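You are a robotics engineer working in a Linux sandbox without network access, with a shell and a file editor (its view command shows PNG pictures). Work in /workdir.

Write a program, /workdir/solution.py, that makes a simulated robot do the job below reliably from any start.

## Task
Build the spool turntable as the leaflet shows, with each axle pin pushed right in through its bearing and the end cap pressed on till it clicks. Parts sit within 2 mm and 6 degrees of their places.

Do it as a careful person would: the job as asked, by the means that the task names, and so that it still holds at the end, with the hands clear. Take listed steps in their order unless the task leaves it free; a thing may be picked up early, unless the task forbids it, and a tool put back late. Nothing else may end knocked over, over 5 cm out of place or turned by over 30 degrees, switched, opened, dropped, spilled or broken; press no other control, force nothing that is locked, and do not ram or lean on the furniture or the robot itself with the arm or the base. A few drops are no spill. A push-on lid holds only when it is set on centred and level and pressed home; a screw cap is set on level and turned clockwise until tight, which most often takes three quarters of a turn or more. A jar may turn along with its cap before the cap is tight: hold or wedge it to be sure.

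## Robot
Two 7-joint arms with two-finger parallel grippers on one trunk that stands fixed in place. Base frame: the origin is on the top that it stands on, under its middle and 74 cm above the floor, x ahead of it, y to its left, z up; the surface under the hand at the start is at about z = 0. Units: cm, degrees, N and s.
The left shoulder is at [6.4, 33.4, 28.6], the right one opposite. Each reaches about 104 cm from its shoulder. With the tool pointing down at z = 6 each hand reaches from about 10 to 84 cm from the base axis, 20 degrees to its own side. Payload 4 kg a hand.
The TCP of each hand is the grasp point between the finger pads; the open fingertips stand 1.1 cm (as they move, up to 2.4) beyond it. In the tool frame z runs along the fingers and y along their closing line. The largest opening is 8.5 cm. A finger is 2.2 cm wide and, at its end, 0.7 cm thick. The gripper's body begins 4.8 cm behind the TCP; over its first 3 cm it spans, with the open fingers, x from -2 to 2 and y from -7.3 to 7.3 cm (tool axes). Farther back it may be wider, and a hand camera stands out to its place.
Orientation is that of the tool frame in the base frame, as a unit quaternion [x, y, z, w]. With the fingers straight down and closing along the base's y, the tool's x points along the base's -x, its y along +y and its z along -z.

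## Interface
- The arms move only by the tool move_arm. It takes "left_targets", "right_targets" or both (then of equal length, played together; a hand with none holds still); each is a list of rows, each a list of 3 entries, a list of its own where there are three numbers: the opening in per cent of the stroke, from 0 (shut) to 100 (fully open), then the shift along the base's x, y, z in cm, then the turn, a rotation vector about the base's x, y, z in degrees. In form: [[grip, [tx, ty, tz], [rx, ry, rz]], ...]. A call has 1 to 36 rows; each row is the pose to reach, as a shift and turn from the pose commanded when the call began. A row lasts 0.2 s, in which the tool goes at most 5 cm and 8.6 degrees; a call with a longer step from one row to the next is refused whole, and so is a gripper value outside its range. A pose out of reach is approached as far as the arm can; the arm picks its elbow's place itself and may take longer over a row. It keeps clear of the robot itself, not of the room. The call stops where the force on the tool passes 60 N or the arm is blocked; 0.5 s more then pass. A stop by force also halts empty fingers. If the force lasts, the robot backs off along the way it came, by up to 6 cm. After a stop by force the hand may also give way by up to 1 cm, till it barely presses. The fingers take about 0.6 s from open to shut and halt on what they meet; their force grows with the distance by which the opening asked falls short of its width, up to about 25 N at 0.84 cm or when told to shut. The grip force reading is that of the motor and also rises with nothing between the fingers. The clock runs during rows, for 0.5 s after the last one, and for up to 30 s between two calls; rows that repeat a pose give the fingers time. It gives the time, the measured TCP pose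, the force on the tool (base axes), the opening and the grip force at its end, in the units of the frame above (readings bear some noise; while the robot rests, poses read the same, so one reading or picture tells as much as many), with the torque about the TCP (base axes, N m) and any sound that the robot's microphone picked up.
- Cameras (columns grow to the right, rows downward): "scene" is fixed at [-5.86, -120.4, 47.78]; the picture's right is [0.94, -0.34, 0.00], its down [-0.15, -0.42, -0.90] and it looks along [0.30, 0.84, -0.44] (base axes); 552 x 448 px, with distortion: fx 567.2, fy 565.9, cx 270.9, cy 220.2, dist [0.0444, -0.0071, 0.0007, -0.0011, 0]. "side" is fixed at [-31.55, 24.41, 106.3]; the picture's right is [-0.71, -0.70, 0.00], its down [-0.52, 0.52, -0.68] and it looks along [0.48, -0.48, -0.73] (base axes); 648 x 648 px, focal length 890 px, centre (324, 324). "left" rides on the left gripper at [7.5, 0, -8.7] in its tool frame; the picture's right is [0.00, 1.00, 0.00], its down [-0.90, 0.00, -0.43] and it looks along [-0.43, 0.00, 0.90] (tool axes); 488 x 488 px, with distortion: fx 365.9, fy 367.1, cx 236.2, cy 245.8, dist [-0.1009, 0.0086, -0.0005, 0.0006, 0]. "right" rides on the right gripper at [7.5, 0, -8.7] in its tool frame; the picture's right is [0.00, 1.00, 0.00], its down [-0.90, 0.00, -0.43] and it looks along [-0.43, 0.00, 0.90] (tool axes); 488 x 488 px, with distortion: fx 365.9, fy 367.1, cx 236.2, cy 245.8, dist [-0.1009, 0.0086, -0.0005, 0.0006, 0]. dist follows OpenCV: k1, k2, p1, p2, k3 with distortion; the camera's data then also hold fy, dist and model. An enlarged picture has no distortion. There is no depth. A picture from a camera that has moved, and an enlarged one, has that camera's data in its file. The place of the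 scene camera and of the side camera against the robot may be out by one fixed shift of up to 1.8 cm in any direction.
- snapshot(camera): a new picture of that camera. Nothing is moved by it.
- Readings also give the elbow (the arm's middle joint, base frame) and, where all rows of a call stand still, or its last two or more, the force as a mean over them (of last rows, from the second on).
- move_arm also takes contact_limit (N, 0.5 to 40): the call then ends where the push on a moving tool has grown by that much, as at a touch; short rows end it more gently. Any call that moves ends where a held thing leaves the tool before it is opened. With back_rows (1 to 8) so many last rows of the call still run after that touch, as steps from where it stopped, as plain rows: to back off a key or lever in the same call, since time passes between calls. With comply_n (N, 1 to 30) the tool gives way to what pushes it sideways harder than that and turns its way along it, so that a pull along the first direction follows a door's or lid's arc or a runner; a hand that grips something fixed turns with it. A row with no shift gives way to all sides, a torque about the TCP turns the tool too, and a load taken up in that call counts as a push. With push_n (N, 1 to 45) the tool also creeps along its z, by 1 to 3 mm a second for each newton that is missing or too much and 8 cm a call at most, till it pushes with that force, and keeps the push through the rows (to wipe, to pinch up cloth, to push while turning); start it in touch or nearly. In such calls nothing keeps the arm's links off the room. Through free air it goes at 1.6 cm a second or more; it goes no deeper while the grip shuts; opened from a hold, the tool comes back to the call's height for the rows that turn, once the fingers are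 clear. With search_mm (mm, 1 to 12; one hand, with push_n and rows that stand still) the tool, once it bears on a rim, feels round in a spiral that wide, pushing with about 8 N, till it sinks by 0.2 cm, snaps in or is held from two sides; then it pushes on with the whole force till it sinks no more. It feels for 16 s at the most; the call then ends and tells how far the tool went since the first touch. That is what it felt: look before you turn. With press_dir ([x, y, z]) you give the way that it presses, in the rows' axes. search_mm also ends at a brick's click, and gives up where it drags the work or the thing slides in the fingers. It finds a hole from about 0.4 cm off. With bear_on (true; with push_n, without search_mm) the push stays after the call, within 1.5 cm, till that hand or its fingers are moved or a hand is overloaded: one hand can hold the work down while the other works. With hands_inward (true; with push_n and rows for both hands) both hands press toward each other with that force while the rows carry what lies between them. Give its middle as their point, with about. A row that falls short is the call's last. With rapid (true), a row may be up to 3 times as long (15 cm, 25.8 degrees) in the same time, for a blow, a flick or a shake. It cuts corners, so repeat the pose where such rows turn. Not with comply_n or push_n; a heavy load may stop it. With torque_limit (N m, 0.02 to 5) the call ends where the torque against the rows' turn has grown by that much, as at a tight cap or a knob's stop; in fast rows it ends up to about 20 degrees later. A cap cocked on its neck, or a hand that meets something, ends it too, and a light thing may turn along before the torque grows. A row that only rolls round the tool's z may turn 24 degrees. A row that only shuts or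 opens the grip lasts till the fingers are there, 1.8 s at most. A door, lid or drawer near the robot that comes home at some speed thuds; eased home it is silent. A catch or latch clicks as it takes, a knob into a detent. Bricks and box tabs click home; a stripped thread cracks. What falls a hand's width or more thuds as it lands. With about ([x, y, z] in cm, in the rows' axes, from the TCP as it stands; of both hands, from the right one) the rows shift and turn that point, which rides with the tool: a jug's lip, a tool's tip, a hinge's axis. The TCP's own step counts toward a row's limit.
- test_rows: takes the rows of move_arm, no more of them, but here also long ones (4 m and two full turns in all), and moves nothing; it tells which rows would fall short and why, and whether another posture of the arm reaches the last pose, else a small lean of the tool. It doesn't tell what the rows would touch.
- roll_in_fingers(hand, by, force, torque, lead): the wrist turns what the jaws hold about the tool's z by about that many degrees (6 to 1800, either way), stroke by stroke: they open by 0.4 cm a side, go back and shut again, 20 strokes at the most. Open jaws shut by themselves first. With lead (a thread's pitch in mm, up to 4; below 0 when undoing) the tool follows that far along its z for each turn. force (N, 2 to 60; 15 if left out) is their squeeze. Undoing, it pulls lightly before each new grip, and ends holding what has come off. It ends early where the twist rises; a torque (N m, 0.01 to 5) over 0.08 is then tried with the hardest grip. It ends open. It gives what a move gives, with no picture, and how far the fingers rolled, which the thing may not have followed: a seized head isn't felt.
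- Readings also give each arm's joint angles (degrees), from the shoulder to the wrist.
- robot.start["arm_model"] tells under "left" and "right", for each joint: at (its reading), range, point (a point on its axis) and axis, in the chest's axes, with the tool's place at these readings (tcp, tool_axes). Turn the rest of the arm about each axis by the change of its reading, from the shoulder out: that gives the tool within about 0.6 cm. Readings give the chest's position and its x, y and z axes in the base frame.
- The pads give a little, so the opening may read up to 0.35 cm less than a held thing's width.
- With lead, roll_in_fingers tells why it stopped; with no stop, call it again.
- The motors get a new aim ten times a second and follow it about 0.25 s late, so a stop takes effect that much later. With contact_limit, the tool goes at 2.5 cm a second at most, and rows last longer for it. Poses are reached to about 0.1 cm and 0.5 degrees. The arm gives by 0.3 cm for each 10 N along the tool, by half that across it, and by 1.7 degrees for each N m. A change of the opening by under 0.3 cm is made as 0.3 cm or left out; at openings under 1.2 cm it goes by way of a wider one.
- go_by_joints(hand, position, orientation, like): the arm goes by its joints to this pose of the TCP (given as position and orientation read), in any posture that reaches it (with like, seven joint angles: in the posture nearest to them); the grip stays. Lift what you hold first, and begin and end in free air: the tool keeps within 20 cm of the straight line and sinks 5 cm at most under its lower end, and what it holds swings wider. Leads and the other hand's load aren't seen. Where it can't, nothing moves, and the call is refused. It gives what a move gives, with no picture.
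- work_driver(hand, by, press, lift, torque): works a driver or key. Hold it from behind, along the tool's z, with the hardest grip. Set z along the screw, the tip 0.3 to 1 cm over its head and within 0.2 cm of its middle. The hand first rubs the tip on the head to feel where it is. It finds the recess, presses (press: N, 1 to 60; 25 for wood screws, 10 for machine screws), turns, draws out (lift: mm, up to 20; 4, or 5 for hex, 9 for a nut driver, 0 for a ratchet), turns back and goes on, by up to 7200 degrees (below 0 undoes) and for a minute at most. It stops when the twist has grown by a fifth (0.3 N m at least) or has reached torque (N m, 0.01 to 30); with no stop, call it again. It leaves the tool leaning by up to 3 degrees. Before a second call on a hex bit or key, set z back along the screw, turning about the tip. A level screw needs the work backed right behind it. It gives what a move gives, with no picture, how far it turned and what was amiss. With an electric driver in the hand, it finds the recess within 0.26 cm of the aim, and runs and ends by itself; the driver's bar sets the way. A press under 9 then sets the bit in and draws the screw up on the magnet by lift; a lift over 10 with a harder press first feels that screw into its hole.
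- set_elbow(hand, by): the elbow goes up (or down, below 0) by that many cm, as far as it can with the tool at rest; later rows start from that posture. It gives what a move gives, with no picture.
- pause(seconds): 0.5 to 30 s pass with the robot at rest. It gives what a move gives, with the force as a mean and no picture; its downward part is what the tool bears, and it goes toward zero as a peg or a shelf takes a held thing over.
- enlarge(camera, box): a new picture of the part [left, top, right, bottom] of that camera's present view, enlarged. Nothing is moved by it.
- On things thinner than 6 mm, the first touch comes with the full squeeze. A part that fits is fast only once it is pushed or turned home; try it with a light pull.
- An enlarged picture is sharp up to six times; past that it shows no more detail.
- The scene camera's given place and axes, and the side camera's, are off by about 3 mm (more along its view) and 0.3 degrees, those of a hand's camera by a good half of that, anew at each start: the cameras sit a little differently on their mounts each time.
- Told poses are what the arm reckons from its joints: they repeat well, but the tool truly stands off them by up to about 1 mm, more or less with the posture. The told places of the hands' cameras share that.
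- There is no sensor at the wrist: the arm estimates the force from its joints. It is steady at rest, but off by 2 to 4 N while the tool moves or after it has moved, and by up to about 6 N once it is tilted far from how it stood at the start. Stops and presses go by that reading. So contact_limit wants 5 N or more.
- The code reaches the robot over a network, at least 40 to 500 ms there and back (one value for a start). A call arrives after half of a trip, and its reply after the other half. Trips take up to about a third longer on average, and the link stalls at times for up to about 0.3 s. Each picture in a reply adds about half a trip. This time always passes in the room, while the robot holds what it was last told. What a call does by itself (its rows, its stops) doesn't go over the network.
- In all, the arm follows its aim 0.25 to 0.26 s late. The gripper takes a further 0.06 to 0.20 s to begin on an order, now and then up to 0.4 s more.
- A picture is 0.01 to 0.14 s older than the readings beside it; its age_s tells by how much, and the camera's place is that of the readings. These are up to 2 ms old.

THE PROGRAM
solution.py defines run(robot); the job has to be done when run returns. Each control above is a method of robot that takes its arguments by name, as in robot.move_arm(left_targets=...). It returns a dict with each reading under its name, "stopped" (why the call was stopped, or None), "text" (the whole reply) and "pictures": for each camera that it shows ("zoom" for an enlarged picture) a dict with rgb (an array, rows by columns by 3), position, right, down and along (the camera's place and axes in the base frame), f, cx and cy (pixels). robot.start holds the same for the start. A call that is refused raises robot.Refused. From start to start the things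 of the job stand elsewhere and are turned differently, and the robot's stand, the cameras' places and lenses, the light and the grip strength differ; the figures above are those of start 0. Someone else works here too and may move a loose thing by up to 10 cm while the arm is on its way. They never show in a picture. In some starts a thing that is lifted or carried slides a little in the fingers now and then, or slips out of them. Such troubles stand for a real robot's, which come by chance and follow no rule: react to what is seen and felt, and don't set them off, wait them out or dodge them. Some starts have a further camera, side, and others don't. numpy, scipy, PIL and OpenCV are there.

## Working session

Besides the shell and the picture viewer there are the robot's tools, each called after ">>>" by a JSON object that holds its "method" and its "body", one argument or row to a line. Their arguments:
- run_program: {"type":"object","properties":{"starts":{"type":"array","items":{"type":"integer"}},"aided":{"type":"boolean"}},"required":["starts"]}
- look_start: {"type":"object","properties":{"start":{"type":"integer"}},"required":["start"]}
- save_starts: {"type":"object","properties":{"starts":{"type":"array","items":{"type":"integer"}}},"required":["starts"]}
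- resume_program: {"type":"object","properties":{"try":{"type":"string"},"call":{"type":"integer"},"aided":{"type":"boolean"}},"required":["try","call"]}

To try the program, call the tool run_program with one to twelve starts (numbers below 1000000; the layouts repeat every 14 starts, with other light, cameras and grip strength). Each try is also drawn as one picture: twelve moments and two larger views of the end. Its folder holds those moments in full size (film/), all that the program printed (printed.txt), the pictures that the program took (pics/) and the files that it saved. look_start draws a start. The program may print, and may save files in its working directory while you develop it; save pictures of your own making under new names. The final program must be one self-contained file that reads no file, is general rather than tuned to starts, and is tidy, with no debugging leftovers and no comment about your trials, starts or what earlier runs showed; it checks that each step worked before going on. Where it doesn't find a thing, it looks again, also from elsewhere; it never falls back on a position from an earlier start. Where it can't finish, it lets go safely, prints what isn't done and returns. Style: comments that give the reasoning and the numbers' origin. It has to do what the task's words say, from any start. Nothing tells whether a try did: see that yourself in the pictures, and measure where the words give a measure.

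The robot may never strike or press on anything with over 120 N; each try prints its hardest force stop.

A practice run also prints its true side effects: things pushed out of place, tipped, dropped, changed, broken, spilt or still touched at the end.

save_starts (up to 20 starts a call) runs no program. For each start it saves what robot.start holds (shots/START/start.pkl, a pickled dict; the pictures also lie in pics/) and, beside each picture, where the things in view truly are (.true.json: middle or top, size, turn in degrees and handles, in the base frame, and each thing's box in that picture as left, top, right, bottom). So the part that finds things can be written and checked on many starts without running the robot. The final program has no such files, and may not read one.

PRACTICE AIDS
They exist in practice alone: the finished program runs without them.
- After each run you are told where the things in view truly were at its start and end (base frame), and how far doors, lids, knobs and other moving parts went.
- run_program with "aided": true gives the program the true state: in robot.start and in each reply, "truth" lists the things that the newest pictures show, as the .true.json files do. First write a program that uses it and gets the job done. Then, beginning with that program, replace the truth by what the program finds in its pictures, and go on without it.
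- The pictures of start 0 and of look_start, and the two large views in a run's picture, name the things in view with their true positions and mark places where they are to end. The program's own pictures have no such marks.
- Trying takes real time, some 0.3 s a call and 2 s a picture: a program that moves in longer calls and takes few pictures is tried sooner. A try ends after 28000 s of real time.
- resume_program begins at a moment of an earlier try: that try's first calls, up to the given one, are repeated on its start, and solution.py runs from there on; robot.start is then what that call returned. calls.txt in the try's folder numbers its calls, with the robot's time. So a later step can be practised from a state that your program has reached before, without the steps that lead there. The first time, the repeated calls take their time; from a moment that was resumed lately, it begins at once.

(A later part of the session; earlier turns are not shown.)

```bash
cd /workdir; cat src/1_geo.py src/2_shapes.py src/3_vision.py
```

```text
"""Builds the spool turntable in the leaflet's order: three bearings into the forks of the base, an axle
pin through each, the fourth bearing onto the post, the platter, and the end cap.

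The hand cameras first map the table. A part is then measured by laying its outline onto the edges in
an enlarged picture: before it is taken, in the fingers, and again in its place. Base and part are
measured by the same camera, so that the errors of the arm cancel. Each step is chosen from what is
known at that moment, so a part that was moved or has slipped out is simply sought and taken again.
"""
import copy
from contextlib import suppress
from functools import lru_cache
from itertools import chain, islice, permutations, product

import cv2
import numpy as np
from scipy import ndimage
from scipy.sparse.csgraph import dijkstra
from scipy.spatial import ConvexHull
from scipy.spatial.transform import Rotation

# ----------------------------------------------------------------------------------------------
# Geometry. Lengths are in cm, angles in degrees, poses are 4 x 4 matrices in the base frame.
# ----------------------------------------------------------------------------------------------

X, Y, Z = np.eye(3)
norm = np.linalg.norm


def unit(v):
    return v / max(norm(v), 1e-9)


def heading(angle):
    """The level direction at that angle from x."""
    return np.array([np.cos(np.radians(angle)), np.sin(np.radians(angle)), 0.0])


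def azimuth(v):
    return np.degrees(np.arctan2(v[..., 1], v[..., 0]))


def angle_between(a, b):
    return np.degrees(np.arccos(np.clip(unit(a) @ unit(b), -1, 1)))


def turn(axis, angle):
    """Rotation matrix about a unit axis (Rodrigues' formula)."""
    x, y, z = axis
    k = np.array([[0, -z, y], [z, 0, -x], [-y, x, 0]])
    return np.eye(3) + np.sin(np.radians(angle)) * k + (1 - np.cos(np.radians(angle))) * k @ k


def axes_along(way):
    """Three axes, as columns, of which the first points that way."""
    side = unit(np.cross(way, [1, 2, 3]))
    return np.array([unit(way), side, np.cross(unit(way), side)]).T


def rotation_vector(rotation):
    return Rotation.from_matrix(rotation).as_rotvec(degrees=True)


def pose(position=(0, 0, 0), rotation=None):
    result = np.eye(4)
    result[:3, 3] = position
    if rotation is not None:
        result[:3, :3] = rotation
    return result


def place_of(frame):
    return frame[:3, 3]


def inverse(frame):
    return pose(-frame[:3, :3].T @ frame[:3, 3], frame[:3, :3].T)


def shifted(frame, shift):
    return pose(place_of(frame) + shift, frame[:3, :3])


def apply(frame, points):
    return np.asarray(points) @ frame[:3, :3].T + frame[:3, 3]


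def level_distance(a, b):
    return np.hypot(a[0] - b[0], a[1] - b[1])


def level_shift(start, end):
    return (place_of(end) - place_of(start)) * [1, 1, 0]


def tool_rotation(yaw, pitch=0.0, roll=0.0):
    """Fingers down, the camera looking toward `yaw`. A pitch above 0 points the fingers that way too."""
    return turn(Z, yaw) @ turn(X, roll) @ turn(Y, -pitch) @ np.diag([-1.0, 1.0, -1.0])


def tool_angles(frame):
    """The (yaw, pitch, roll) of tool_rotation that give this pose."""
    yaw, roll, tip = Rotation.from_matrix(frame[:3, :3] @ np.diag([-1.0, 1.0, -1.0])).as_euler('ZXY', degrees=True)
    return np.array([yaw, -tip, roll])


def straight(start, end, step, turn_step=6.0):
    """Poses from just after start to end, no more than step and turn_step apart."""
    vector = rotation_vector(end[:3, :3] @ start[:3, :3].T)
    shift = place_of(end) - place_of(start)
    count = int(max(norm(shift) / step, norm(vector) / turn_step)) + 1
    return [pose(place_of(start) + shift * k, turn(unit(vector), norm(vector) * k) @ start[:3, :3])
            for k in np.arange(1, count + 1) / count]


# ----------------------------------------------------------------------------------------------
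# Shapes of the hand and the parts, as unions of convex solids. The sizes are measured in
# enlarged hand-camera pictures; the bearing is a standard 608 (22 x 7 mm, 8 mm bore).
# ----------------------------------------------------------------------------------------------

class Solid:
    """A convex body or a flat patch. `colour` tells its outline from other edges: the colour lies
    inside the outline, or outside it for a hole. With traced=False it only hides other things."""

    def __init__(self, corners, colour=None, hole=False, traced=True):
        self.corners = np.asarray(corners, float)
        self.colour, self.hole, self.traced = colour, hole, traced
        flat = np.linalg.svd(self.corners - self.corners.mean(0), compute_uv=False)[2] < 1e-6
        self.faces = None if flat else np.unique(ConvexHull(self.corners).equations.round(5), axis=0)
        self.middle = self.corners.mean(0)
        self.radius = norm(self.corners - self.middle, axis=1).max()

    def distance(self, points):
        """How far each point lies outside the body, or a little less near its edges."""
        return (points @ self.faces[:, :3].T + self.faces[:, 3]).max(1)

    def hides(self, points, eye):
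        """For each point, whether the line of sight to it runs through the body."""
        if self.faces is None:
            return np.zeros(len(points), bool)
        normals, offsets = self.faces[:, :3], self.faces[:, 3] + 0.02      # grazing doesn't count
        slope = (points - eye) @ normals.T
        crossing = -(normals @ eye + offsets) / np.where(abs(slope) < 1e-9, 1e-9, slope)
        enters = np.where(slope < 0, crossing, 0).max(1)
        leaves = np.where(slope >= 0, crossing, 1).min(1)
        return enters < np.minimum(leaves, 1)


def rings(*profile, sides=40):
    """Corners of a body of revolution about z, from (radius, height) pairs."""
    angles = np.arange(sides) * 2 * np.pi / sides
    return np.vstack([np.c_[r * np.cos(angles), r * np.sin(angles), np.full(sides, z)] for r, z in profile])


def box(xs, ys, zs):
    return np.array([[x, y, z] for x in xs for y in ys for z in zs], float)


# Base: the origin lies on the table under the post, and x points to the first fork.
BASE_RADIUS, BASE_TOP, SHOULDER_TOP, POST_TOP = 6.1, 0.37, 2.85, 6.0
FORK_RADIUS, FORK_OUTSIDE, AXLE_HEIGHT = 5.0, 5.96, 1.6


def fork_wall(fork, inner, outer):
    """A wall between two distances from the post, with a round top and 0.9 mm chamfers."""
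    corners = []
    for x, r in ((inner, 0.715), (inner + 0.09, 0.805), (outer - 0.09, 0.805), (outer, 0.715)):
        corners += [(x, r * np.cos(a), AXLE_HEIGHT + r * np.sin(a)) for a in np.linspace(0, np.pi, 13)]
        corners += [(x, -r, BASE_TOP), (x, r, BASE_TOP)]
    return Solid(np.array(corners) @ turn(Z, 120 * fork).T)


def fork_hole(fork, radius):
    circle = rings((0.5, 0), sides=24)[:, [2, 0, 1]] + [radius, 0, AXLE_HEIGHT]
    return Solid(circle @ turn(Z, 120 * fork).T)


# Each fork is two walls with a slot for the bearing between them. The post is thicker below its shoulder.
BASE_DISC = Solid(rings((BASE_RADIUS, 0.12), (BASE_RADIUS, BASE_TOP), sides=64), 'orange')
FORKS = [fork_wall(k, *wall) for k in range(3) for wall in ((4.05, 4.605), (5.415, FORK_OUTSIDE))]
FORKS += [fork_hole(k, radius) for k in range(3) for radius in (4.05, FORK_OUTSIDE)]
POST = [Solid(rings((0.59, BASE_TOP), (0.59, SHOULDER_TOP), sides=20), traced=False),
        Solid(rings((0.395, SHOULDER_TOP), (0.395, POST_TOP - 0.1), (0.3, POST_TOP), sides=24))]

# The other parts have their axis along z. The bearing is known by its red seals, as its bare steel
# only mirrors what is around. The pin's origin is under its head, and z points to its tip, which
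# is glossy and takes on the colour of a fork in front of it.
SEAL_RADII = 0.584, 0.95
PIN_HEAD, PIN_SHANK = 1.57, 1.93
PLATTER_RADIUS, HUB_RADIUS, HUB_TOP = 6.8, 2.6, 2.2
CAP_HEIGHT = 1.5
SHAPES = {
    'base': [BASE_DISC] + FORKS + POST,
    'bearing': [Solid(rings((1.05, -0.345), (1.1, -0.295), (1.1, 0.295), (1.05, 0.345)))]
    + [Solid(rings((radius, side * 0.34)), 'red', hole=radius == SEAL_RADII[0])
       for radius in SEAL_RADII for side in (-1, 1)],
    'pin': [Solid(rings((0.71, -PIN_HEAD), (0.81, 0.09 - PIN_HEAD), (0.81, 0), sides=6), 'green'),
            Solid(rings((0.385, 0), (0.385, PIN_SHANK - 0.125), sides=24), 'green'),
            Solid(rings((0.385, PIN_SHANK - 0.125), (0.263, PIN_SHANK), sides=24))],
    'platter': [Solid(rings((PLATTER_RADIUS, 0), (PLATTER_RADIUS, 0.4), sides=64)),
                Solid(rings((HUB_RADIUS, 0.4), (HUB_RADIUS, HUB_TOP)), traced=False),
                Solid(rings((HUB_RADIUS - 0.015, HUB_TOP))), Solid(rings((0.55, HUB_TOP), sides=24))],
    # The bore is about all that tells the cap's ends apart, so it counts twice.
    'cap': [Solid(rings((1.06, -0.75), (1.1, -0.71), (1.1, 0.6), (0.95, 0.75)), 'red')]
    + [Solid(rings((0.48, -0.75), sides=24))] * 2,
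}

# The hand, in its tool frame, from the robot's data sheet and from pictures of it.
CAMERA_PLACE = np.array([7.5, 0.0, -8.7])
CAMERA_AXES = np.array([Y, unit(np.array([-0.903, 0, -0.43])), unit(np.array([-0.43, 0, 0.903]))])
OPEN = 8.5


def fingertip(width):
    """How far the fingertips stand beyond the TCP: 1.1 cm open and 2.4 shut, on links 5.7 cm long."""
    return 2.42 - 5.7 + np.sqrt(5.7 ** 2 - (width / 2 - 0.6) ** 2)


def hand_corners(width, margin=0.0):
    """The convex pieces of a hand in its tool frame: a pad, its backing and its links on each side,
    then palm, wrist, cable box, camera and camera housing."""
    tip, pad, m = fingertip(width), width / 2, margin
    links = [(pad + 0.15 - m, tip - 3.75 + m), (pad + 1.3, tip - 3.6 + m), (pad + 3.1 + m, tip - 4.3 + m),
             (6.5 + 0.06 * width + m, -7.0), (6.7, -9.0), (0.6 - m, -8.0)]
    finger = [box((-1.1 - m, 1.1 + m), (pad - m, pad + 0.7 + m), (tip - 3.75, tip + m)),
              box((-0.8 - m, 0.8 + m), (pad + 0.7, pad + 1.3 + m), (tip - 3.75, tip - 0.7 + m)),
              np.array([(side * (m + (1.5 if z > -5 else 2.0)), y, z) for y, z in links for side in (-1, 1)])]
    return finger + [piece * [1, -1, 1] for piece in finger] + [
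        box((-2 - m, 2 + m), (-2.4, 2.4), (-10, -4.7 + m)), rings((3.8, -10), (4.6, -33), sides=12),
        box((-5.4, -3), (-1.7, 1.7), (-11.8, -8.1)), box((6.4, 9.7), (-1.5, 1.5), (-11.4, -8.0)),
        box((3, 7.6), (-4.5, 4.5), (-16, -14))]


def hand_solids(width, margin):
    """The pieces that the hand's own camera can see."""
    return [Solid(corners, traced=False) for corners in hand_corners(width, margin)[:7]]


def surface_points(corners, spacing):
    """Points spread over the surface of a convex body."""
    points = []
    for triangle in corners[ConvexHull(corners).simplices]:
        count = int(norm(triangle - np.roll(triangle, 1, 0), axis=1).max() / spacing) + 1
        a, b = np.triu_indices(count + 1)
        points.append(np.c_[a, b - a, count - b] @ triangle / count)
    points = np.vstack(points)
    return np.vstack([corners, points[np.unique(np.rint(points / spacing), axis=0, return_index=True)[1]]])


@lru_cache(maxsize=None)
def hand_points(width):
    """Close together on the fingers, which work among the parts, and wider apart behind them."""
    spacings = [0.6, 0.8, 1.1] * 2 + [1.0, 2.5, 1.2, 1.2, 1.5]
    return np.vstack([surface_points(*piece) for piece in zip(hand_corners(width), spacings)])


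PART_POINTS = {kind: np.vstack([surface_points(solid.corners, 0.8) for solid in shape if solid.faces is not None])
               for kind, shape in SHAPES.items()}
RADII = {kind: norm(points[:, :2], axis=1).max() for kind, points in PART_POINTS.items()}

# The bearing rack is screwed to the table: a plate, three slots for standing bearings and a peg for a flat one.
RACK_SLOTS = -4.75, -0.75, 3.25
RACK = [Solid(box((-9.3, 9.3), (-1.5, 1.5), (0, 0.4)))]
RACK += [Solid(box((x - 0.7, x + 0.7), (-0.9, 0.9), (0.4, 1.1))) for x in RACK_SLOTS]
RACK_BEARINGS = [pose([x, 0, 1.5], np.array([Y, Z, X]).T) for x in RACK_SLOTS] + [pose([6.65, 0, 1.6])]

# The table stands against a wall, which is 60 cm or more ahead of the robot.
WALL = 58.0

# The robot's own trunk: a foot, a plate over it and a pole that leans back. Each arm stands on a column.
TRUNK = [Solid(rings((4.9, 0), (4.9, 5), (3.8, 9), sides=16)), Solid(box((-11, 6.8), (-2.9, 2.9), (9, 11.5))),
         Solid(np.vstack([box((-2.3, 2.3), (-2.3, 2.3), [11]), box((-16, -2), (-5, 5), [75])]))]
COLUMN = Solid(np.vstack([rings((5.0, 0), (5.0, 75), sides=16), box([-5.8], (-2, 2), (0, 12))]))
# The robot keeps its hands over a cm away from a column, and swings its elbow about if asked to go nearer.
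COLUMN_GUARD = Solid(rings((5.8, 0), (5.8, 75), sides=16))


# ----------------------------------------------------------------------------------------------
# Pictures, and poses found by laying a shape's outlines onto the edges in a picture.
# ----------------------------------------------------------------------------------------------

class Picture:
    """An enlarged (so distortion-free) picture of a hand camera, with the pose and opening of the hand."""

    def __init__(self, data, tool, width, mount):
        self.rgb = cv2.GaussianBlur(data['rgb'].astype(np.float32), (0, 0), 0.8)
        self.axes = np.array([data['right'], data['down'], data['along']], float)
        self.eye = apply(tool, mount)
        self.focal, self.centre = data['f'], np.array([data['cx'], data['cy']])
        self.tool, self.width = tool, width
        self.hand = [(solid, tool) for solid in hand_solids(width, 0.06)]

    def project(self, points):
        local = (points - self.eye) @ self.axes.T
        return self.centre + self.focal * local[..., :2] / np.maximum(local[..., 2:], 0.5)

    def on_level(self, pixels, height):
        """Where the lines of sight through these pixels meet a level plane."""
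        rays = ((pixels - self.centre) / self.focal) @ self.axes[:2] + self.axes[2]
        return self.eye + rays * ((height - self.eye[2]) / np.minimum(rays[..., 2:], -0.05))

    def scale(self, point):
        """Pixels for each cm at that point."""
        return self.focal / max((point - self.eye) @ self.axes[2], 1.0)

    def shows(self, pixels, border=3):
        return ((pixels > border) & (pixels < np.array(self.rgb.shape[1::-1]) - 1 - border)).all(-1)

    def colour(self, name):
        """0 to 1 for each pixel. Channel differences are taken against the brightness, so that they
        hold in shade and under a colour cast; each ramp lies midway between the part and its rivals."""
        if name == 'lighter':
            return 2 * np.log(self.rgb.mean(2) + 5)
        red, green, blue = self.rgb.transpose(2, 0, 1) / (self.rgb.max(2) + 10)
        score = {'green': green - np.maximum(red, blue) - 0.12,
                 'red': red - green - 1.5 * np.maximum(green - blue, 0) - 0.15,
                 'orange': np.minimum(red - blue - 0.3, 2 * (green - blue) - 0.15)}[name]
        return np.clip(score / 0.2, 0, 1)

    def blueness(self):
        smooth = cv2.GaussianBlur(self.rgb, (0, 0), 1.0) + 8
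        return np.log(smooth[..., 2] / smooth[..., 0])

    def glints(self):
        """Spots a fifth lighter than the 3 cm around them, in any channel: that is how bare steel shows."""
        size = 2 * int(1.6 * self.focal / self.eye[2]) + 1
        around = cv2.medianBlur(np.clip(self.rgb, 0, 255).astype(np.uint8), size)
        lighter = ((self.rgb + 10) / (around + 10.0)).max(2) > 1.2
        spots = lighter & (self.colour('orange') < 0.5) & (self.colour('green') < 0.5)
        return cv2.morphologyEx(spots.astype(np.uint8), cv2.MORPH_CLOSE, np.ones((7, 7), np.uint8))

    def covered_by(self, bodies):
        """The pixels that these (solid, pose) pairs fill, with a border of a few pixels."""
        mask = np.zeros(self.rgb.shape[:2], np.uint8)
        for solid, frame in bodies:
            corners = apply(frame, solid.corners)
            if ((corners - self.eye) @ self.axes[2]).max() > 1:
                cv2.fillConvexPoly(mask, cv2.convexHull(self.project(corners).astype(np.int32)), 1)
        return cv2.dilate(mask, np.ones((11, 11), np.uint8)) > 0


def sample(image, pixels):
    pixels = pixels.astype(np.float32)
    return cv2.remap(image, pixels[..., 0], pixels[..., 1], cv2.INTER_LINEAR, borderMode=cv2.BORDER_REPLICATE)


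SPACING = 5.0        # pixels from one point of an outline to the next


def outline(picture, solid, frame):
    """Points along the solid's outline as the camera sees it, and their outward normals in the picture."""
    corners = apply(frame, solid.corners)
    pixels = picture.project(corners)
    order = cv2.convexHull(pixels.astype(np.float32), returnPoints=False)[:, 0]
    following = np.roll(order, -1)
    sides = pixels[following] - pixels[order]
    lengths = np.maximum(norm(sides, axis=1), 1e-6)
    ends = np.cumsum(lengths)
    along = np.arange(SPACING / 2, ends[-1], max(SPACING, ends[-1] / 400))
    side = np.searchsorted(ends, along)
    share = 1 - (ends[side] - along) / lengths[side]
    points = corners[order[side]] + share[:, None] * (corners[following[side]] - corners[order[side]])
    return points, sides[side][:, ::-1] * [1, -1] / lengths[side, None]


def visible_outlines(picture, shape, frame, others):
    """(solid, points, normals) for what can be seen of the shape. `others` are (solid, pose) in the way."""
    for solid in shape:
        if solid.traced:
            points, normals = outline(picture, solid, frame)
            seen = picture.shows(picture.project(points), 6)
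            # A coloured body has no outline against the rest of the same part either, so look on behind it.
            ends = 2 * points - picture.eye if solid.colour and solid.faces is not None else points
            screens = [(other, frame, ends) for other in shape if other is not solid]
            for other, where, till in screens + [(*body, points) for body in others]:
                back = inverse(where)
                seen[seen] = ~other.hides(apply(back, till[seen]), apply(back, picture.eye))
            if seen.any():
                yield solid, points[seen], normals[seen]


def nearest_edges(picture, pixels, normals, reach, solid, colour):
    """Along each normal, how many pixels away the likeliest edge lies, and how clear it is (0 to 1)."""
    steps = np.arange(-reach - 4, reach + 5)
    lines = pixels[:, None] + steps[:, None] * normals[:, None]
    profile = sample(picture.rgb, lines)
    contrast = norm(profile[:, 2:] - profile[:, :-2], axis=2)[:, 2:-2]
    before, here, after = contrast[:, :-2], contrast[:, 1:-1], contrast[:, 2:]
    # A step of 8 grey levels is about the grain of the camera, and counts half.
    clear = np.where((here >= before) & (here > after), here ** 2 / (here ** 2 + 8.0 ** 2), 0)
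    if solid.colour:
        inside = sample(1 - colour if solid.hole else colour, lines)
        # Glare can bleach the top of a body, so there a strong edge counts a little even without the colour.
        clear = clear * np.clip(1.5 * (inside[:, :-8] - inside[:, 8:]), 0 if solid.faces is None else 0.33, 1)
    steps = steps[4:-4]
    best = (np.arange(len(pixels)), (clear * np.exp(-(steps / reach) ** 2)).argmax(1))
    # A parabola through the three contrasts places the edge between pixels.
    fraction = 0.5 * (after - before)[best] / np.maximum((2 * here - before - after)[best], 1e-6)
    return steps[best[1]] + np.clip(fraction, -0.5, 0.5), clear[best]


class Fit:
    """A pose, the share of the visible outline that lies on edges, and that outline's length in cm."""

    def __init__(self, frame, support=0.0, length=0.0):
        self.pose, self.support, self.length = frame, support, length
        self.score = (support - 0.4) * length if length else -np.inf       # up to 0.4 can match by chance


def fit(picture, shape, guess, spread, reach, others=(), axes=np.eye(3)):
    """Refine a pose. `spread` is how far the guess may be off: along the three `axes` in cm, then
    about them in degrees. Edges are sought up to `reach` cm from the outline, then ever nearer."""
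    trust = np.array(spread, float) ** -2
    scale = picture.scale(place_of(guess))
    colours = {solid.colour: picture.colour(solid.colour) for solid in shape if solid.colour}
    size = max(norm(solid.middle) + solid.radius for solid in shape) + reach
    sight = unit(place_of(guess) - picture.eye)
    others = [(solid, where) for solid, where in picture.hand + list(others)
              if norm(np.cross(apply(where, solid.middle) - picture.eye, sight)) < solid.radius + size]
    change, frame, result = np.zeros(6), guess, Fit(guess)
    for share in (1, 1, 0.6, 0.35, 0.2, 0.1, 0):
        search = int(max(4, reach * scale * share))
        rows, misses, clarity = [], [], []
        for solid, points, normals in visible_outlines(picture, shape, frame, others):
            pixels = picture.project(points)
            miss, clear = nearest_edges(picture, pixels, normals, search, solid, colours.get(solid.colour))
            # How each point moves along its normal for a shift and a turn of the body.
            gradient = np.array([((picture.project(points + 0.01 * axis) - pixels) * normals).sum(1) / 0.01
                                 for axis in np.eye(3)]).T
            rows.append(np.c_[gradient @ axes, np.radians(np.cross(points - place_of(frame), gradient)) @ axes])
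            misses.append(miss)
            clarity.append(clear)
        if not rows:
            return Fit(guess)
        rows, misses, clarity = np.vstack(rows), np.concatenate(misses), np.concatenate(clarity)
        step = np.zeros(6)
        for tolerance in np.geomspace(search, max(search / 5, 0.8), 5):
            weights = clarity / (1 + ((misses - rows @ step) / tolerance) ** 2) ** 2
            # Neighbouring points share their errors, so each counts as if it were good to 2 px.
            weighted = rows.T * weights / 2.0 ** 2
            step = np.linalg.solve(weighted @ rows + np.diag(trust), weighted @ misses - trust * change)
        change = change + step
        vector = axes @ change[3:]
        frame = pose(place_of(guess) + axes @ change[:3], turn(unit(vector), norm(vector)) @ guess[:3, :3])
        # The shapes are good to about 0.25 mm.
        matched = (abs(misses - rows @ step) < max(1.5, 0.025 * scale)) & (clarity > 0.25)
        result = Fit(frame, matched.mean(), len(rows) * SPACING / scale)
    return result


# The light grey side faces of the fully open fingers, in the tool frame.
FINGER_FACES = [Solid(box([1.04], [side * 4.45, side * 4.965], [-2.61, 0.87]), 'lighter') for side in (-1, 1)]


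def measure_mount(picture):
    """Where the camera sits on the hand, from where it sees the open fingers; None if they are unclear.
    Its told place may be 2 mm off, which is more than a pin has room for in its hole."""
    bare = copy.copy(picture)
    bare.hand = []
    found = fit(bare, FINGER_FACES, picture.tool, [0.4] * 3 + [0.15] * 3, 0.6, (), picture.tool[:3, :3])
    error = place_of(found.pose) - place_of(picture.tool)
    return apply(inverse(picture.tool), picture.eye - error) if found.support > 0.7 else None
```

```bash
cd /workdir; cat src/4_map.py src/5_arm.py
```

```text
# ----------------------------------------------------------------------------------------------
# The table from above: where the parts roughly lie, and what else stands in the way.
# ----------------------------------------------------------------------------------------------

# The map covers all that the hands can reach in front of the robot and beside its right arm.
CELL = 0.25
GRID = np.stack(np.meshgrid(np.arange(-25, 62, CELL), np.arange(-105, 55, CELL), indexing='ij'), -1)


def cell_of(points):
    index = np.rint((np.asarray(points)[..., :2] - GRID[0, 0]) / CELL).astype(int)
    return np.clip(index[..., 0], 0, GRID.shape[0] - 1), np.clip(index[..., 1], 0, GRID.shape[1] - 1)


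def ring_kernel(inner, outer):
    steps = np.arange(-int(outer / CELL), int(outer / CELL) + 1) * CELL
    radius = np.hypot(*np.meshgrid(steps, steps))
    return ((radius >= inner) & (radius <= outer)).astype(np.uint8)


def grown(mask, distance):
    return cv2.dilate(mask.astype(np.uint8), ring_kernel(0, distance)) > 0


def footprints(bodies):
    """The cells over which these (solid, pose) pairs lie."""
    mask = np.zeros(GRID.shape[:2], np.uint8)
    for solid, frame in bodies:
        cells = np.column_stack(cell_of(apply(frame, solid.corners))[::-1]).astype(np.int32)
        cv2.fillConvexPoly(mask, cv2.convexHull(cells), 1)
    return mask > 0


class TopView:
    """Counts for each cell of the table how many pictures showed it, and in which colour."""

    def __init__(self):
        self.seen = np.zeros(GRID.shape[:2], np.float32)
        self.votes = {name: self.seen.copy() for name in ('table', 'grey', 'green', 'red', 'orange', 'steel')}

    def add(self, picture, table_blueness, in_the_way):
        """Count in a picture, except where it shows the hand or the bodies `in_the_way`."""
        # Half a cm up is about the middle of the parts, so that they keep their place from all sides.
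        points = np.dstack([GRID, np.full(GRID.shape[:2], 0.5)])
        pixels = picture.project(points)
        steep = norm(GRID - picture.eye[:2], axis=2) < 2 * picture.eye[2]
        covered = picture.covered_by(picture.hand + in_the_way).astype(np.float32)
        seen = picture.shows(pixels) & steep & (sample(covered, pixels) == 0)
        colours = {name: picture.colour(name) for name in ('green', 'red', 'orange')}
        plain = np.maximum.reduce(list(colours.values())) < 0.3
        # Grey things are about 0.24 less blue than the table under any light.
        offset = picture.blueness() - table_blueness
        colours['table'] = plain & (abs(offset) < 0.125)
        colours['grey'] = plain & (offset < -0.125) & (offset > -0.5)
        colours['steel'] = picture.glints()
        self.seen += seen
        for name, image in colours.items():
            self.votes[name] += seen * sample(image.astype(np.float32), pixels)

    def share(self, name):
        return self.votes[name] / np.maximum(self.seen, 1)

    def blobs(self, share, smallest, largest, ground=False):
        """The points of each patch of that area (cm2) that has table, or known `ground`, around it,
        the clearest first. That leaves out the leaflets' drawings and bits of other equipment."""
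        labels, _ = ndimage.label(share > 0.45)
        areas = np.bincount(labels.ravel()) * CELL ** 2
        found = []
        for label in np.flatnonzero((areas >= smallest) & (areas <= largest)):
            patch = labels == label
            around = grown(patch, 1.75) & ~grown(patch, 0.75) & (self.seen > 0)
            clear = np.maximum(self.share('table'), ground)[around].mean() if around.any() else 0
            if clear > 0.55:
                found.append((clear * share[patch].mean(), GRID[patch]))
        return [points for _, points in sorted(found, key=lambda entry: -entry[0])]

    def disc(self, name, radius, ground):
        """The middle of the best disc of that colour and size with table or known `ground` around it, or None."""
        def mean(share, kernel):
            def spread(image):
                return cv2.filter2D(image, -1, kernel / kernel.sum(), borderType=cv2.BORDER_CONSTANT)
            seen = spread(np.minimum(self.seen, 1))
            return np.where(seen > 0.4, spread(share * (self.seen > 0)) / np.maximum(seen, 0.4), 0)
        inside = mean(self.share(name), ring_kernel(radius - 2.5, radius - 0.25))
        outside = mean(np.maximum(self.share('table'), ground), ring_kernel(radius + 0.25, radius + 1.5))
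        best = np.unravel_index((inside + outside).argmax(), inside.shape)
        return GRID[best] if inside[best] > 0.7 and outside[best] > 0.55 else None

    def rack(self, ground):
        """The pose of the bearing rack, a grey strip of 18.5 x 3 cm beside the known `ground`, or None.
        Its x points to the flat bearing, which shows most red."""
        for points in self.blobs((self.share('grey') + self.share('red')) * ~ground, 35, 90, ground):
            centre, sides, angle = cv2.minAreaRect(points.astype(np.float32))
            if 16.5 < max(sides) < 22 and min(sides) < 5.5:
                along = heading(angle if sides[0] > sides[1] else angle + 90)
                offsets = (points - centre) @ along[:2]
                redness = self.share('red')[cell_of(points)]
                sign = 1 if redness[offsets > 6].sum() > redness[offsets < -6].sum() else -1
                return pose([*centre, 0], turn(Z, azimuth(sign * along)))
        return None

    def obstacles(self, explained):
        """Where the table is, and how high things may be where no picture showed it. The `explained`
        cells hold known things."""
        # Only what hangs together with the table counts as free: the leaflets have table-blue drawings.
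        labels, _ = ndimage.label((self.votes['table'] > 0.6) | explained)
        free = labels == 1 + np.bincount(labels.ravel(), minlength=2)[1:].argmax()
        # Wide unknown areas are the leaflets or what lies past the table. A leaflet is 27 cm high
        # and leans away at 58 degrees, so count up from the last free cell on the robot's side.
        kernel = np.ones((int(8 / CELL) + 1, int(24 / CELL) + 1), np.uint8)
        wide = grown(cv2.morphologyEx((~free).astype(np.uint8), cv2.MORPH_OPEN, kernel), 3.0) & ~free
        rows = np.arange(len(free))[:, None]
        last_free = np.maximum.accumulate(np.where(free, rows, -1), axis=0)
        slope = np.where(last_free < 0, 0, np.minimum(1 + 1.7 * CELL * (rows - last_free), 28))
        # The other equipment on the table is up to 8 cm high. Thin lines are edges and scratches.
        small = cv2.morphologyEx((~free & ~wide).astype(np.uint8), cv2.MORPH_OPEN, ring_kernel(0, 1.25))
        return ~wide, np.where(wide, slope, 9.0 * small).astype(np.float32)


# ----------------------------------------------------------------------------------------------
# One arm: what it can reach, and its moves and pictures.
# ----------------------------------------------------------------------------------------------

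class Setback(Exception):
    """Something didn't go as planned. The step is tried again from what is seen then."""


class Failure(Exception):
    """The job cannot be finished."""


# From arm_model: shoulder to elbow, elbow to wrist, and wrist to TCP.
UPPER_ARM, FOREARM, WRIST = 42.1, 31.4, 30.95


class Arm:
    """The latest readings of an arm, and what it holds."""

    def __init__(self, robot, name):
        self.robot, self.name = robot, name
        first_joint = robot.start['arm_model'][name]['point'][0]
        self.shoulder = np.array(robot.start['chest position']) + [*first_joint[:2], 0]
        self.lens = robot.start['pictures'][name]
        self.mounts = []
        self.table_blueness = None
        self.load, self.grasp = None, None       # the part in the fingers, and its pose in the tool frame
        self.taken_from, self.mishaps = None, 0  # where that part lay, and how often placing it has failed
        self.grip = 100.0
        self.shunned = []                        # tool poses at which something has failed
        self.rested = True
        self.read(robot.start)

    def read(self, reply):
        self.tool = pose(reply[self.name + '_position'],
                         Rotation.from_quat(reply[self.name + '_orientation']).as_matrix())
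        self.width = reply[self.name + '_width']
        self.force = np.array(reply[self.name + '_contact_force'])
        if self.load:
            self.load.pose = self.tool @ self.grasp
        return reply

    # ---- Reach

    def strain(self, tools):
        """For an array of tool poses: 0 where the arm is at ease with its elbow up, more near a limit,
        and infinite past it. The limits are those of the joints, less a margin. The upper arm also
        has to lean toward the wrist: if it passes the vertical, joint 1 can run round to its end."""
        pointing = tools[..., :3, 2]
        wrist = tools[..., :3, 3] - WRIST * pointing - self.shoulder
        span = norm(wrist, axis=-1, keepdims=True)
        outward = wrist / span
        upward = Z - outward * outward[..., 2:]
        upward /= norm(upward, axis=-1, keepdims=True)
        along = (span ** 2 + FOREARM ** 2 - UPPER_ARM ** 2) / (2 * span)
        forearm = (along * outward - np.sqrt(np.maximum(FOREARM ** 2 - along ** 2, 0)) * upward) / FOREARM
        hinge = np.cross(forearm, pointing)
        bend = np.degrees(np.arctan2(norm(hinge, axis=-1), (forearm * pointing).sum(-1)))
        spin = np.degrees(np.arctan2((hinge * tools[..., :3, 0]).sum(-1), -(hinge * tools[..., :3, 1]).sum(-1)))
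        # Joint 5 turns the hinge of the wrist out of the level when the tool leans sideways.
        twist = np.degrees(np.arccos(np.clip((hinge * np.cross(upward, outward)).sum(-1)
                                             / np.maximum(norm(hinge, axis=-1), 1e-6), -1, 1)))
        elbow_out = ((wrist - FOREARM * forearm) * wrist)[..., :2].sum(-1) / norm(wrist[..., :2], axis=-1)
        # Each entry is the room left to a limit, over the width of the zone in which it is felt.
        room = np.stack([(span[..., 0] - 25.2) / 2, (72.3 - span[..., 0]) / 3,              # joint 4
                         (elbow_out - 2) / 5,                                               # joint 2
                         (bend - 15) / 12, (112 - bend) / 8,                                # joint 6
                         (163 - abs(spin)) / 20,                                            # joint 7
                         (80 - twist) / 25,                                                 # joint 5
                         (150 - abs(azimuth(wrist))) / 10,                                  # joint 1
                         (110 + np.sign(self.shoulder[1]) * azimuth(wrist)) / 30])          # not behind the trunk
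        return np.where((room > 0).all(0), 0.3 * (np.maximum(1 - room, 0) ** 2).sum(0), np.inf)

    def coordinates(self, tool):
        """Numbers in which a straight line is an easy motion for the joints: the wrist's distance and
        bearing from the shoulder, the TCP's height, the tool's lean (two angles) and its spin."""
        wrist = place_of(tool) - WRIST * tool[:3, 2] - self.shoulder
        local = turn(Z, -azimuth(wrist)) @ tool[:3, :3]
        lean = unit(np.cross(-Z, local[:, 2])) * angle_between(-Z, local[:, 2])
        spin = azimuth((turn(unit(lean), -norm(lean)) @ local)[:, 0])
        return np.array([np.hypot(*wrist[:2]), azimuth(wrist), tool[2, 3], lean[0], lean[1], spin])

    def tool_at(self, coordinates):
        distance, bearing, height, *lean, spin = coordinates
        lean = np.array([*lean, 0])
        rotation = turn(Z, bearing) @ turn(unit(lean), norm(lean)) @ tool_rotation(180 + spin)
        position = self.shoulder + distance * heading(bearing) + WRIST * rotation[:, 2]
        return pose([*position[:2], height], rotation)

    def swing(self, start, end):
        """Poses along a straight line in those coordinates, at most 3 cm and 7 degrees apart. That
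        stays under the 5 cm and 8.6 degrees of a row."""
        probes = [self.tool_at(start + (end - start) * k) for k in np.linspace(0, 1, 9)]
        count = 8 * max(max(norm(place_of(b) - place_of(a)) / 3, norm(rotation_vector(b[:3, :3] @ a[:3, :3].T)) / 7)
                        for a, b in zip(probes, probes[1:]))
        return [self.tool_at(start + (end - start) * k) for k in np.linspace(0, 1, int(count) + 2)[1:]]

    # ---- Moves

    def rows(self, path):
        """Rows count from the commanded pose. Counting them from the measured one instead takes
        out whatever error the last move left."""
        rows, last = [], np.zeros(3)
        for goal in path:
            vector = rotation_vector(goal[:3, :3] @ self.tool[:3, :3].T)
            # Past half a turn, keep going the same way round.
            last = min(vector, vector - 360 * unit(vector), key=lambda option: norm(option - last))
            rows.append([float(self.grip), (place_of(goal) - place_of(self.tool)).tolist(), last.tolist()])
        return rows

    def would_reach(self, path, then):
        """The robot's own test, which also knows where the arm would meet the rest of the robot."""
        every = len(path) // 30 + 1          # a call has 36 rows at most
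        try:
            reply = self.robot.test_rows(**{self.name + '_targets': self.rows([*path[::-every][::-1], *then])})
        except self.robot.Refused:
            return False
        return not reply.get(self.name + ' hand would fall short')

    def command(self, path, **options):
        self.rested = False
        try:
            return self.read(self.robot.move_arm(**{self.name + '_targets': self.rows(path)}, **options))
        except self.robot.Refused as reason:
            raise Setback(f'a move was refused ({reason})')

    def follow(self, path):
        """Move along a path, and check that the hand got there."""
        # 24 rows keep a call's whole turn under 180 degrees.
        for first in range(0, len(path), 24):
            reply = self.command(path[first:first + 24])
            if reply['stopped']:
                raise Setback(f'the {self.name} arm stopped: {reply["stopped"]}')
            if norm(place_of(self.tool) - place_of(path[first:first + 24][-1])) > 1.0:
                raise Setback(f'the {self.name} arm fell short')

    def go(self, goal, step=2.0):
        self.follow(straight(self.tool, goal, step))

    def is_at(self, goal, distance, angle):
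        return (norm(place_of(goal) - place_of(self.tool)) <= distance
                and norm(rotation_vector(goal[:3, :3] @ self.tool[:3, :3].T)) <= angle)

    def settle(self, goal):
        """Correct an error of place above half a mm, which is about the least that the joints resolve."""
        for _ in range(2):
            if not self.is_at(goal, 0.05, 1.0):
                self.go(goal, 1.0)

    def feel(self, goal, step=0.3):
        """Go slowly, and stop at a touch of 7 N, as the force reading wanders by up to 4 N in motion.
        Returns how far short of the goal the hand is."""
        step = max(step, norm(place_of(goal) - place_of(self.tool)) / 34)
        reply = self.command(straight(self.tool, goal, step), contact_limit=7.0)
        return norm(place_of(goal) - place_of(self.tool)) if reply['stopped'] else 0.0

    def open_to(self, width):
        self.grip = float(np.clip(100 * width / OPEN, 0, 100))
        self.command([self.tool] * 2)

    def raise_elbow(self):
        """The elbow drifts sideways in long moves, and that uses up the range of the wrist."""
        with suppress(self.robot.Refused):
            self.read(self.robot.set_elbow(hand=self.name, by=20))

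    def has_dropped(self):
        """The opening can read up to 0.35 cm less than the width of what is held."""
        return self.load is not None and self.width < held_width(self.load.kind, self.grasp) - 0.45

    def wait(self, seconds):
        self.read(self.robot.pause(seconds=seconds))
        self.rested = True

    # ---- Pictures

    @property
    def mount(self):
        return np.median(self.mounts, axis=0) if self.mounts else CAMERA_PLACE

    @property
    def eye(self):
        return apply(self.tool, self.mount)

    def look(self, points=None, border=0.5):
        """A picture of those points and `border` cm around them, or else of the whole view."""
        if not self.rested:
            self.wait(0.5)           # a picture is a little older than the readings that go with it
        size = self.lens['rgb'].shape[0] - 1
        low, side = np.zeros(2), size
        if points is not None:
            local = (apply(inverse(self.tool), points) - self.mount) @ CAMERA_AXES.T
            depth = np.maximum(local[:, 2:], 3.0)
            slopes = np.clip(local[:, :2] / depth, -1, 1)
            slopes *= 1 + self.lens.get('dist', [0])[0] * (slopes ** 2).sum(1, keepdims=True)
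            pixels = np.clip(self.lens['f'] * slopes + [self.lens['cx'], self.lens['cy']], 0, size)
            extent = np.ptp(pixels, axis=0).max() + 2 * border * self.lens['f'] / depth.mean()
            side = int(np.clip(extent, size / 6, size))          # past six times a picture shows no more detail
            low = np.clip((pixels.min(0) + pixels.max(0) - side) / 2, 0, size - side)
        left, top = int(low[0]), int(low[1])
        reply = self.robot.enlarge(camera=self.name, box=[left, top, left + side, top + side])
        return Picture(reply['pictures']['zoom'], self.tool, self.width, self.mount)
```

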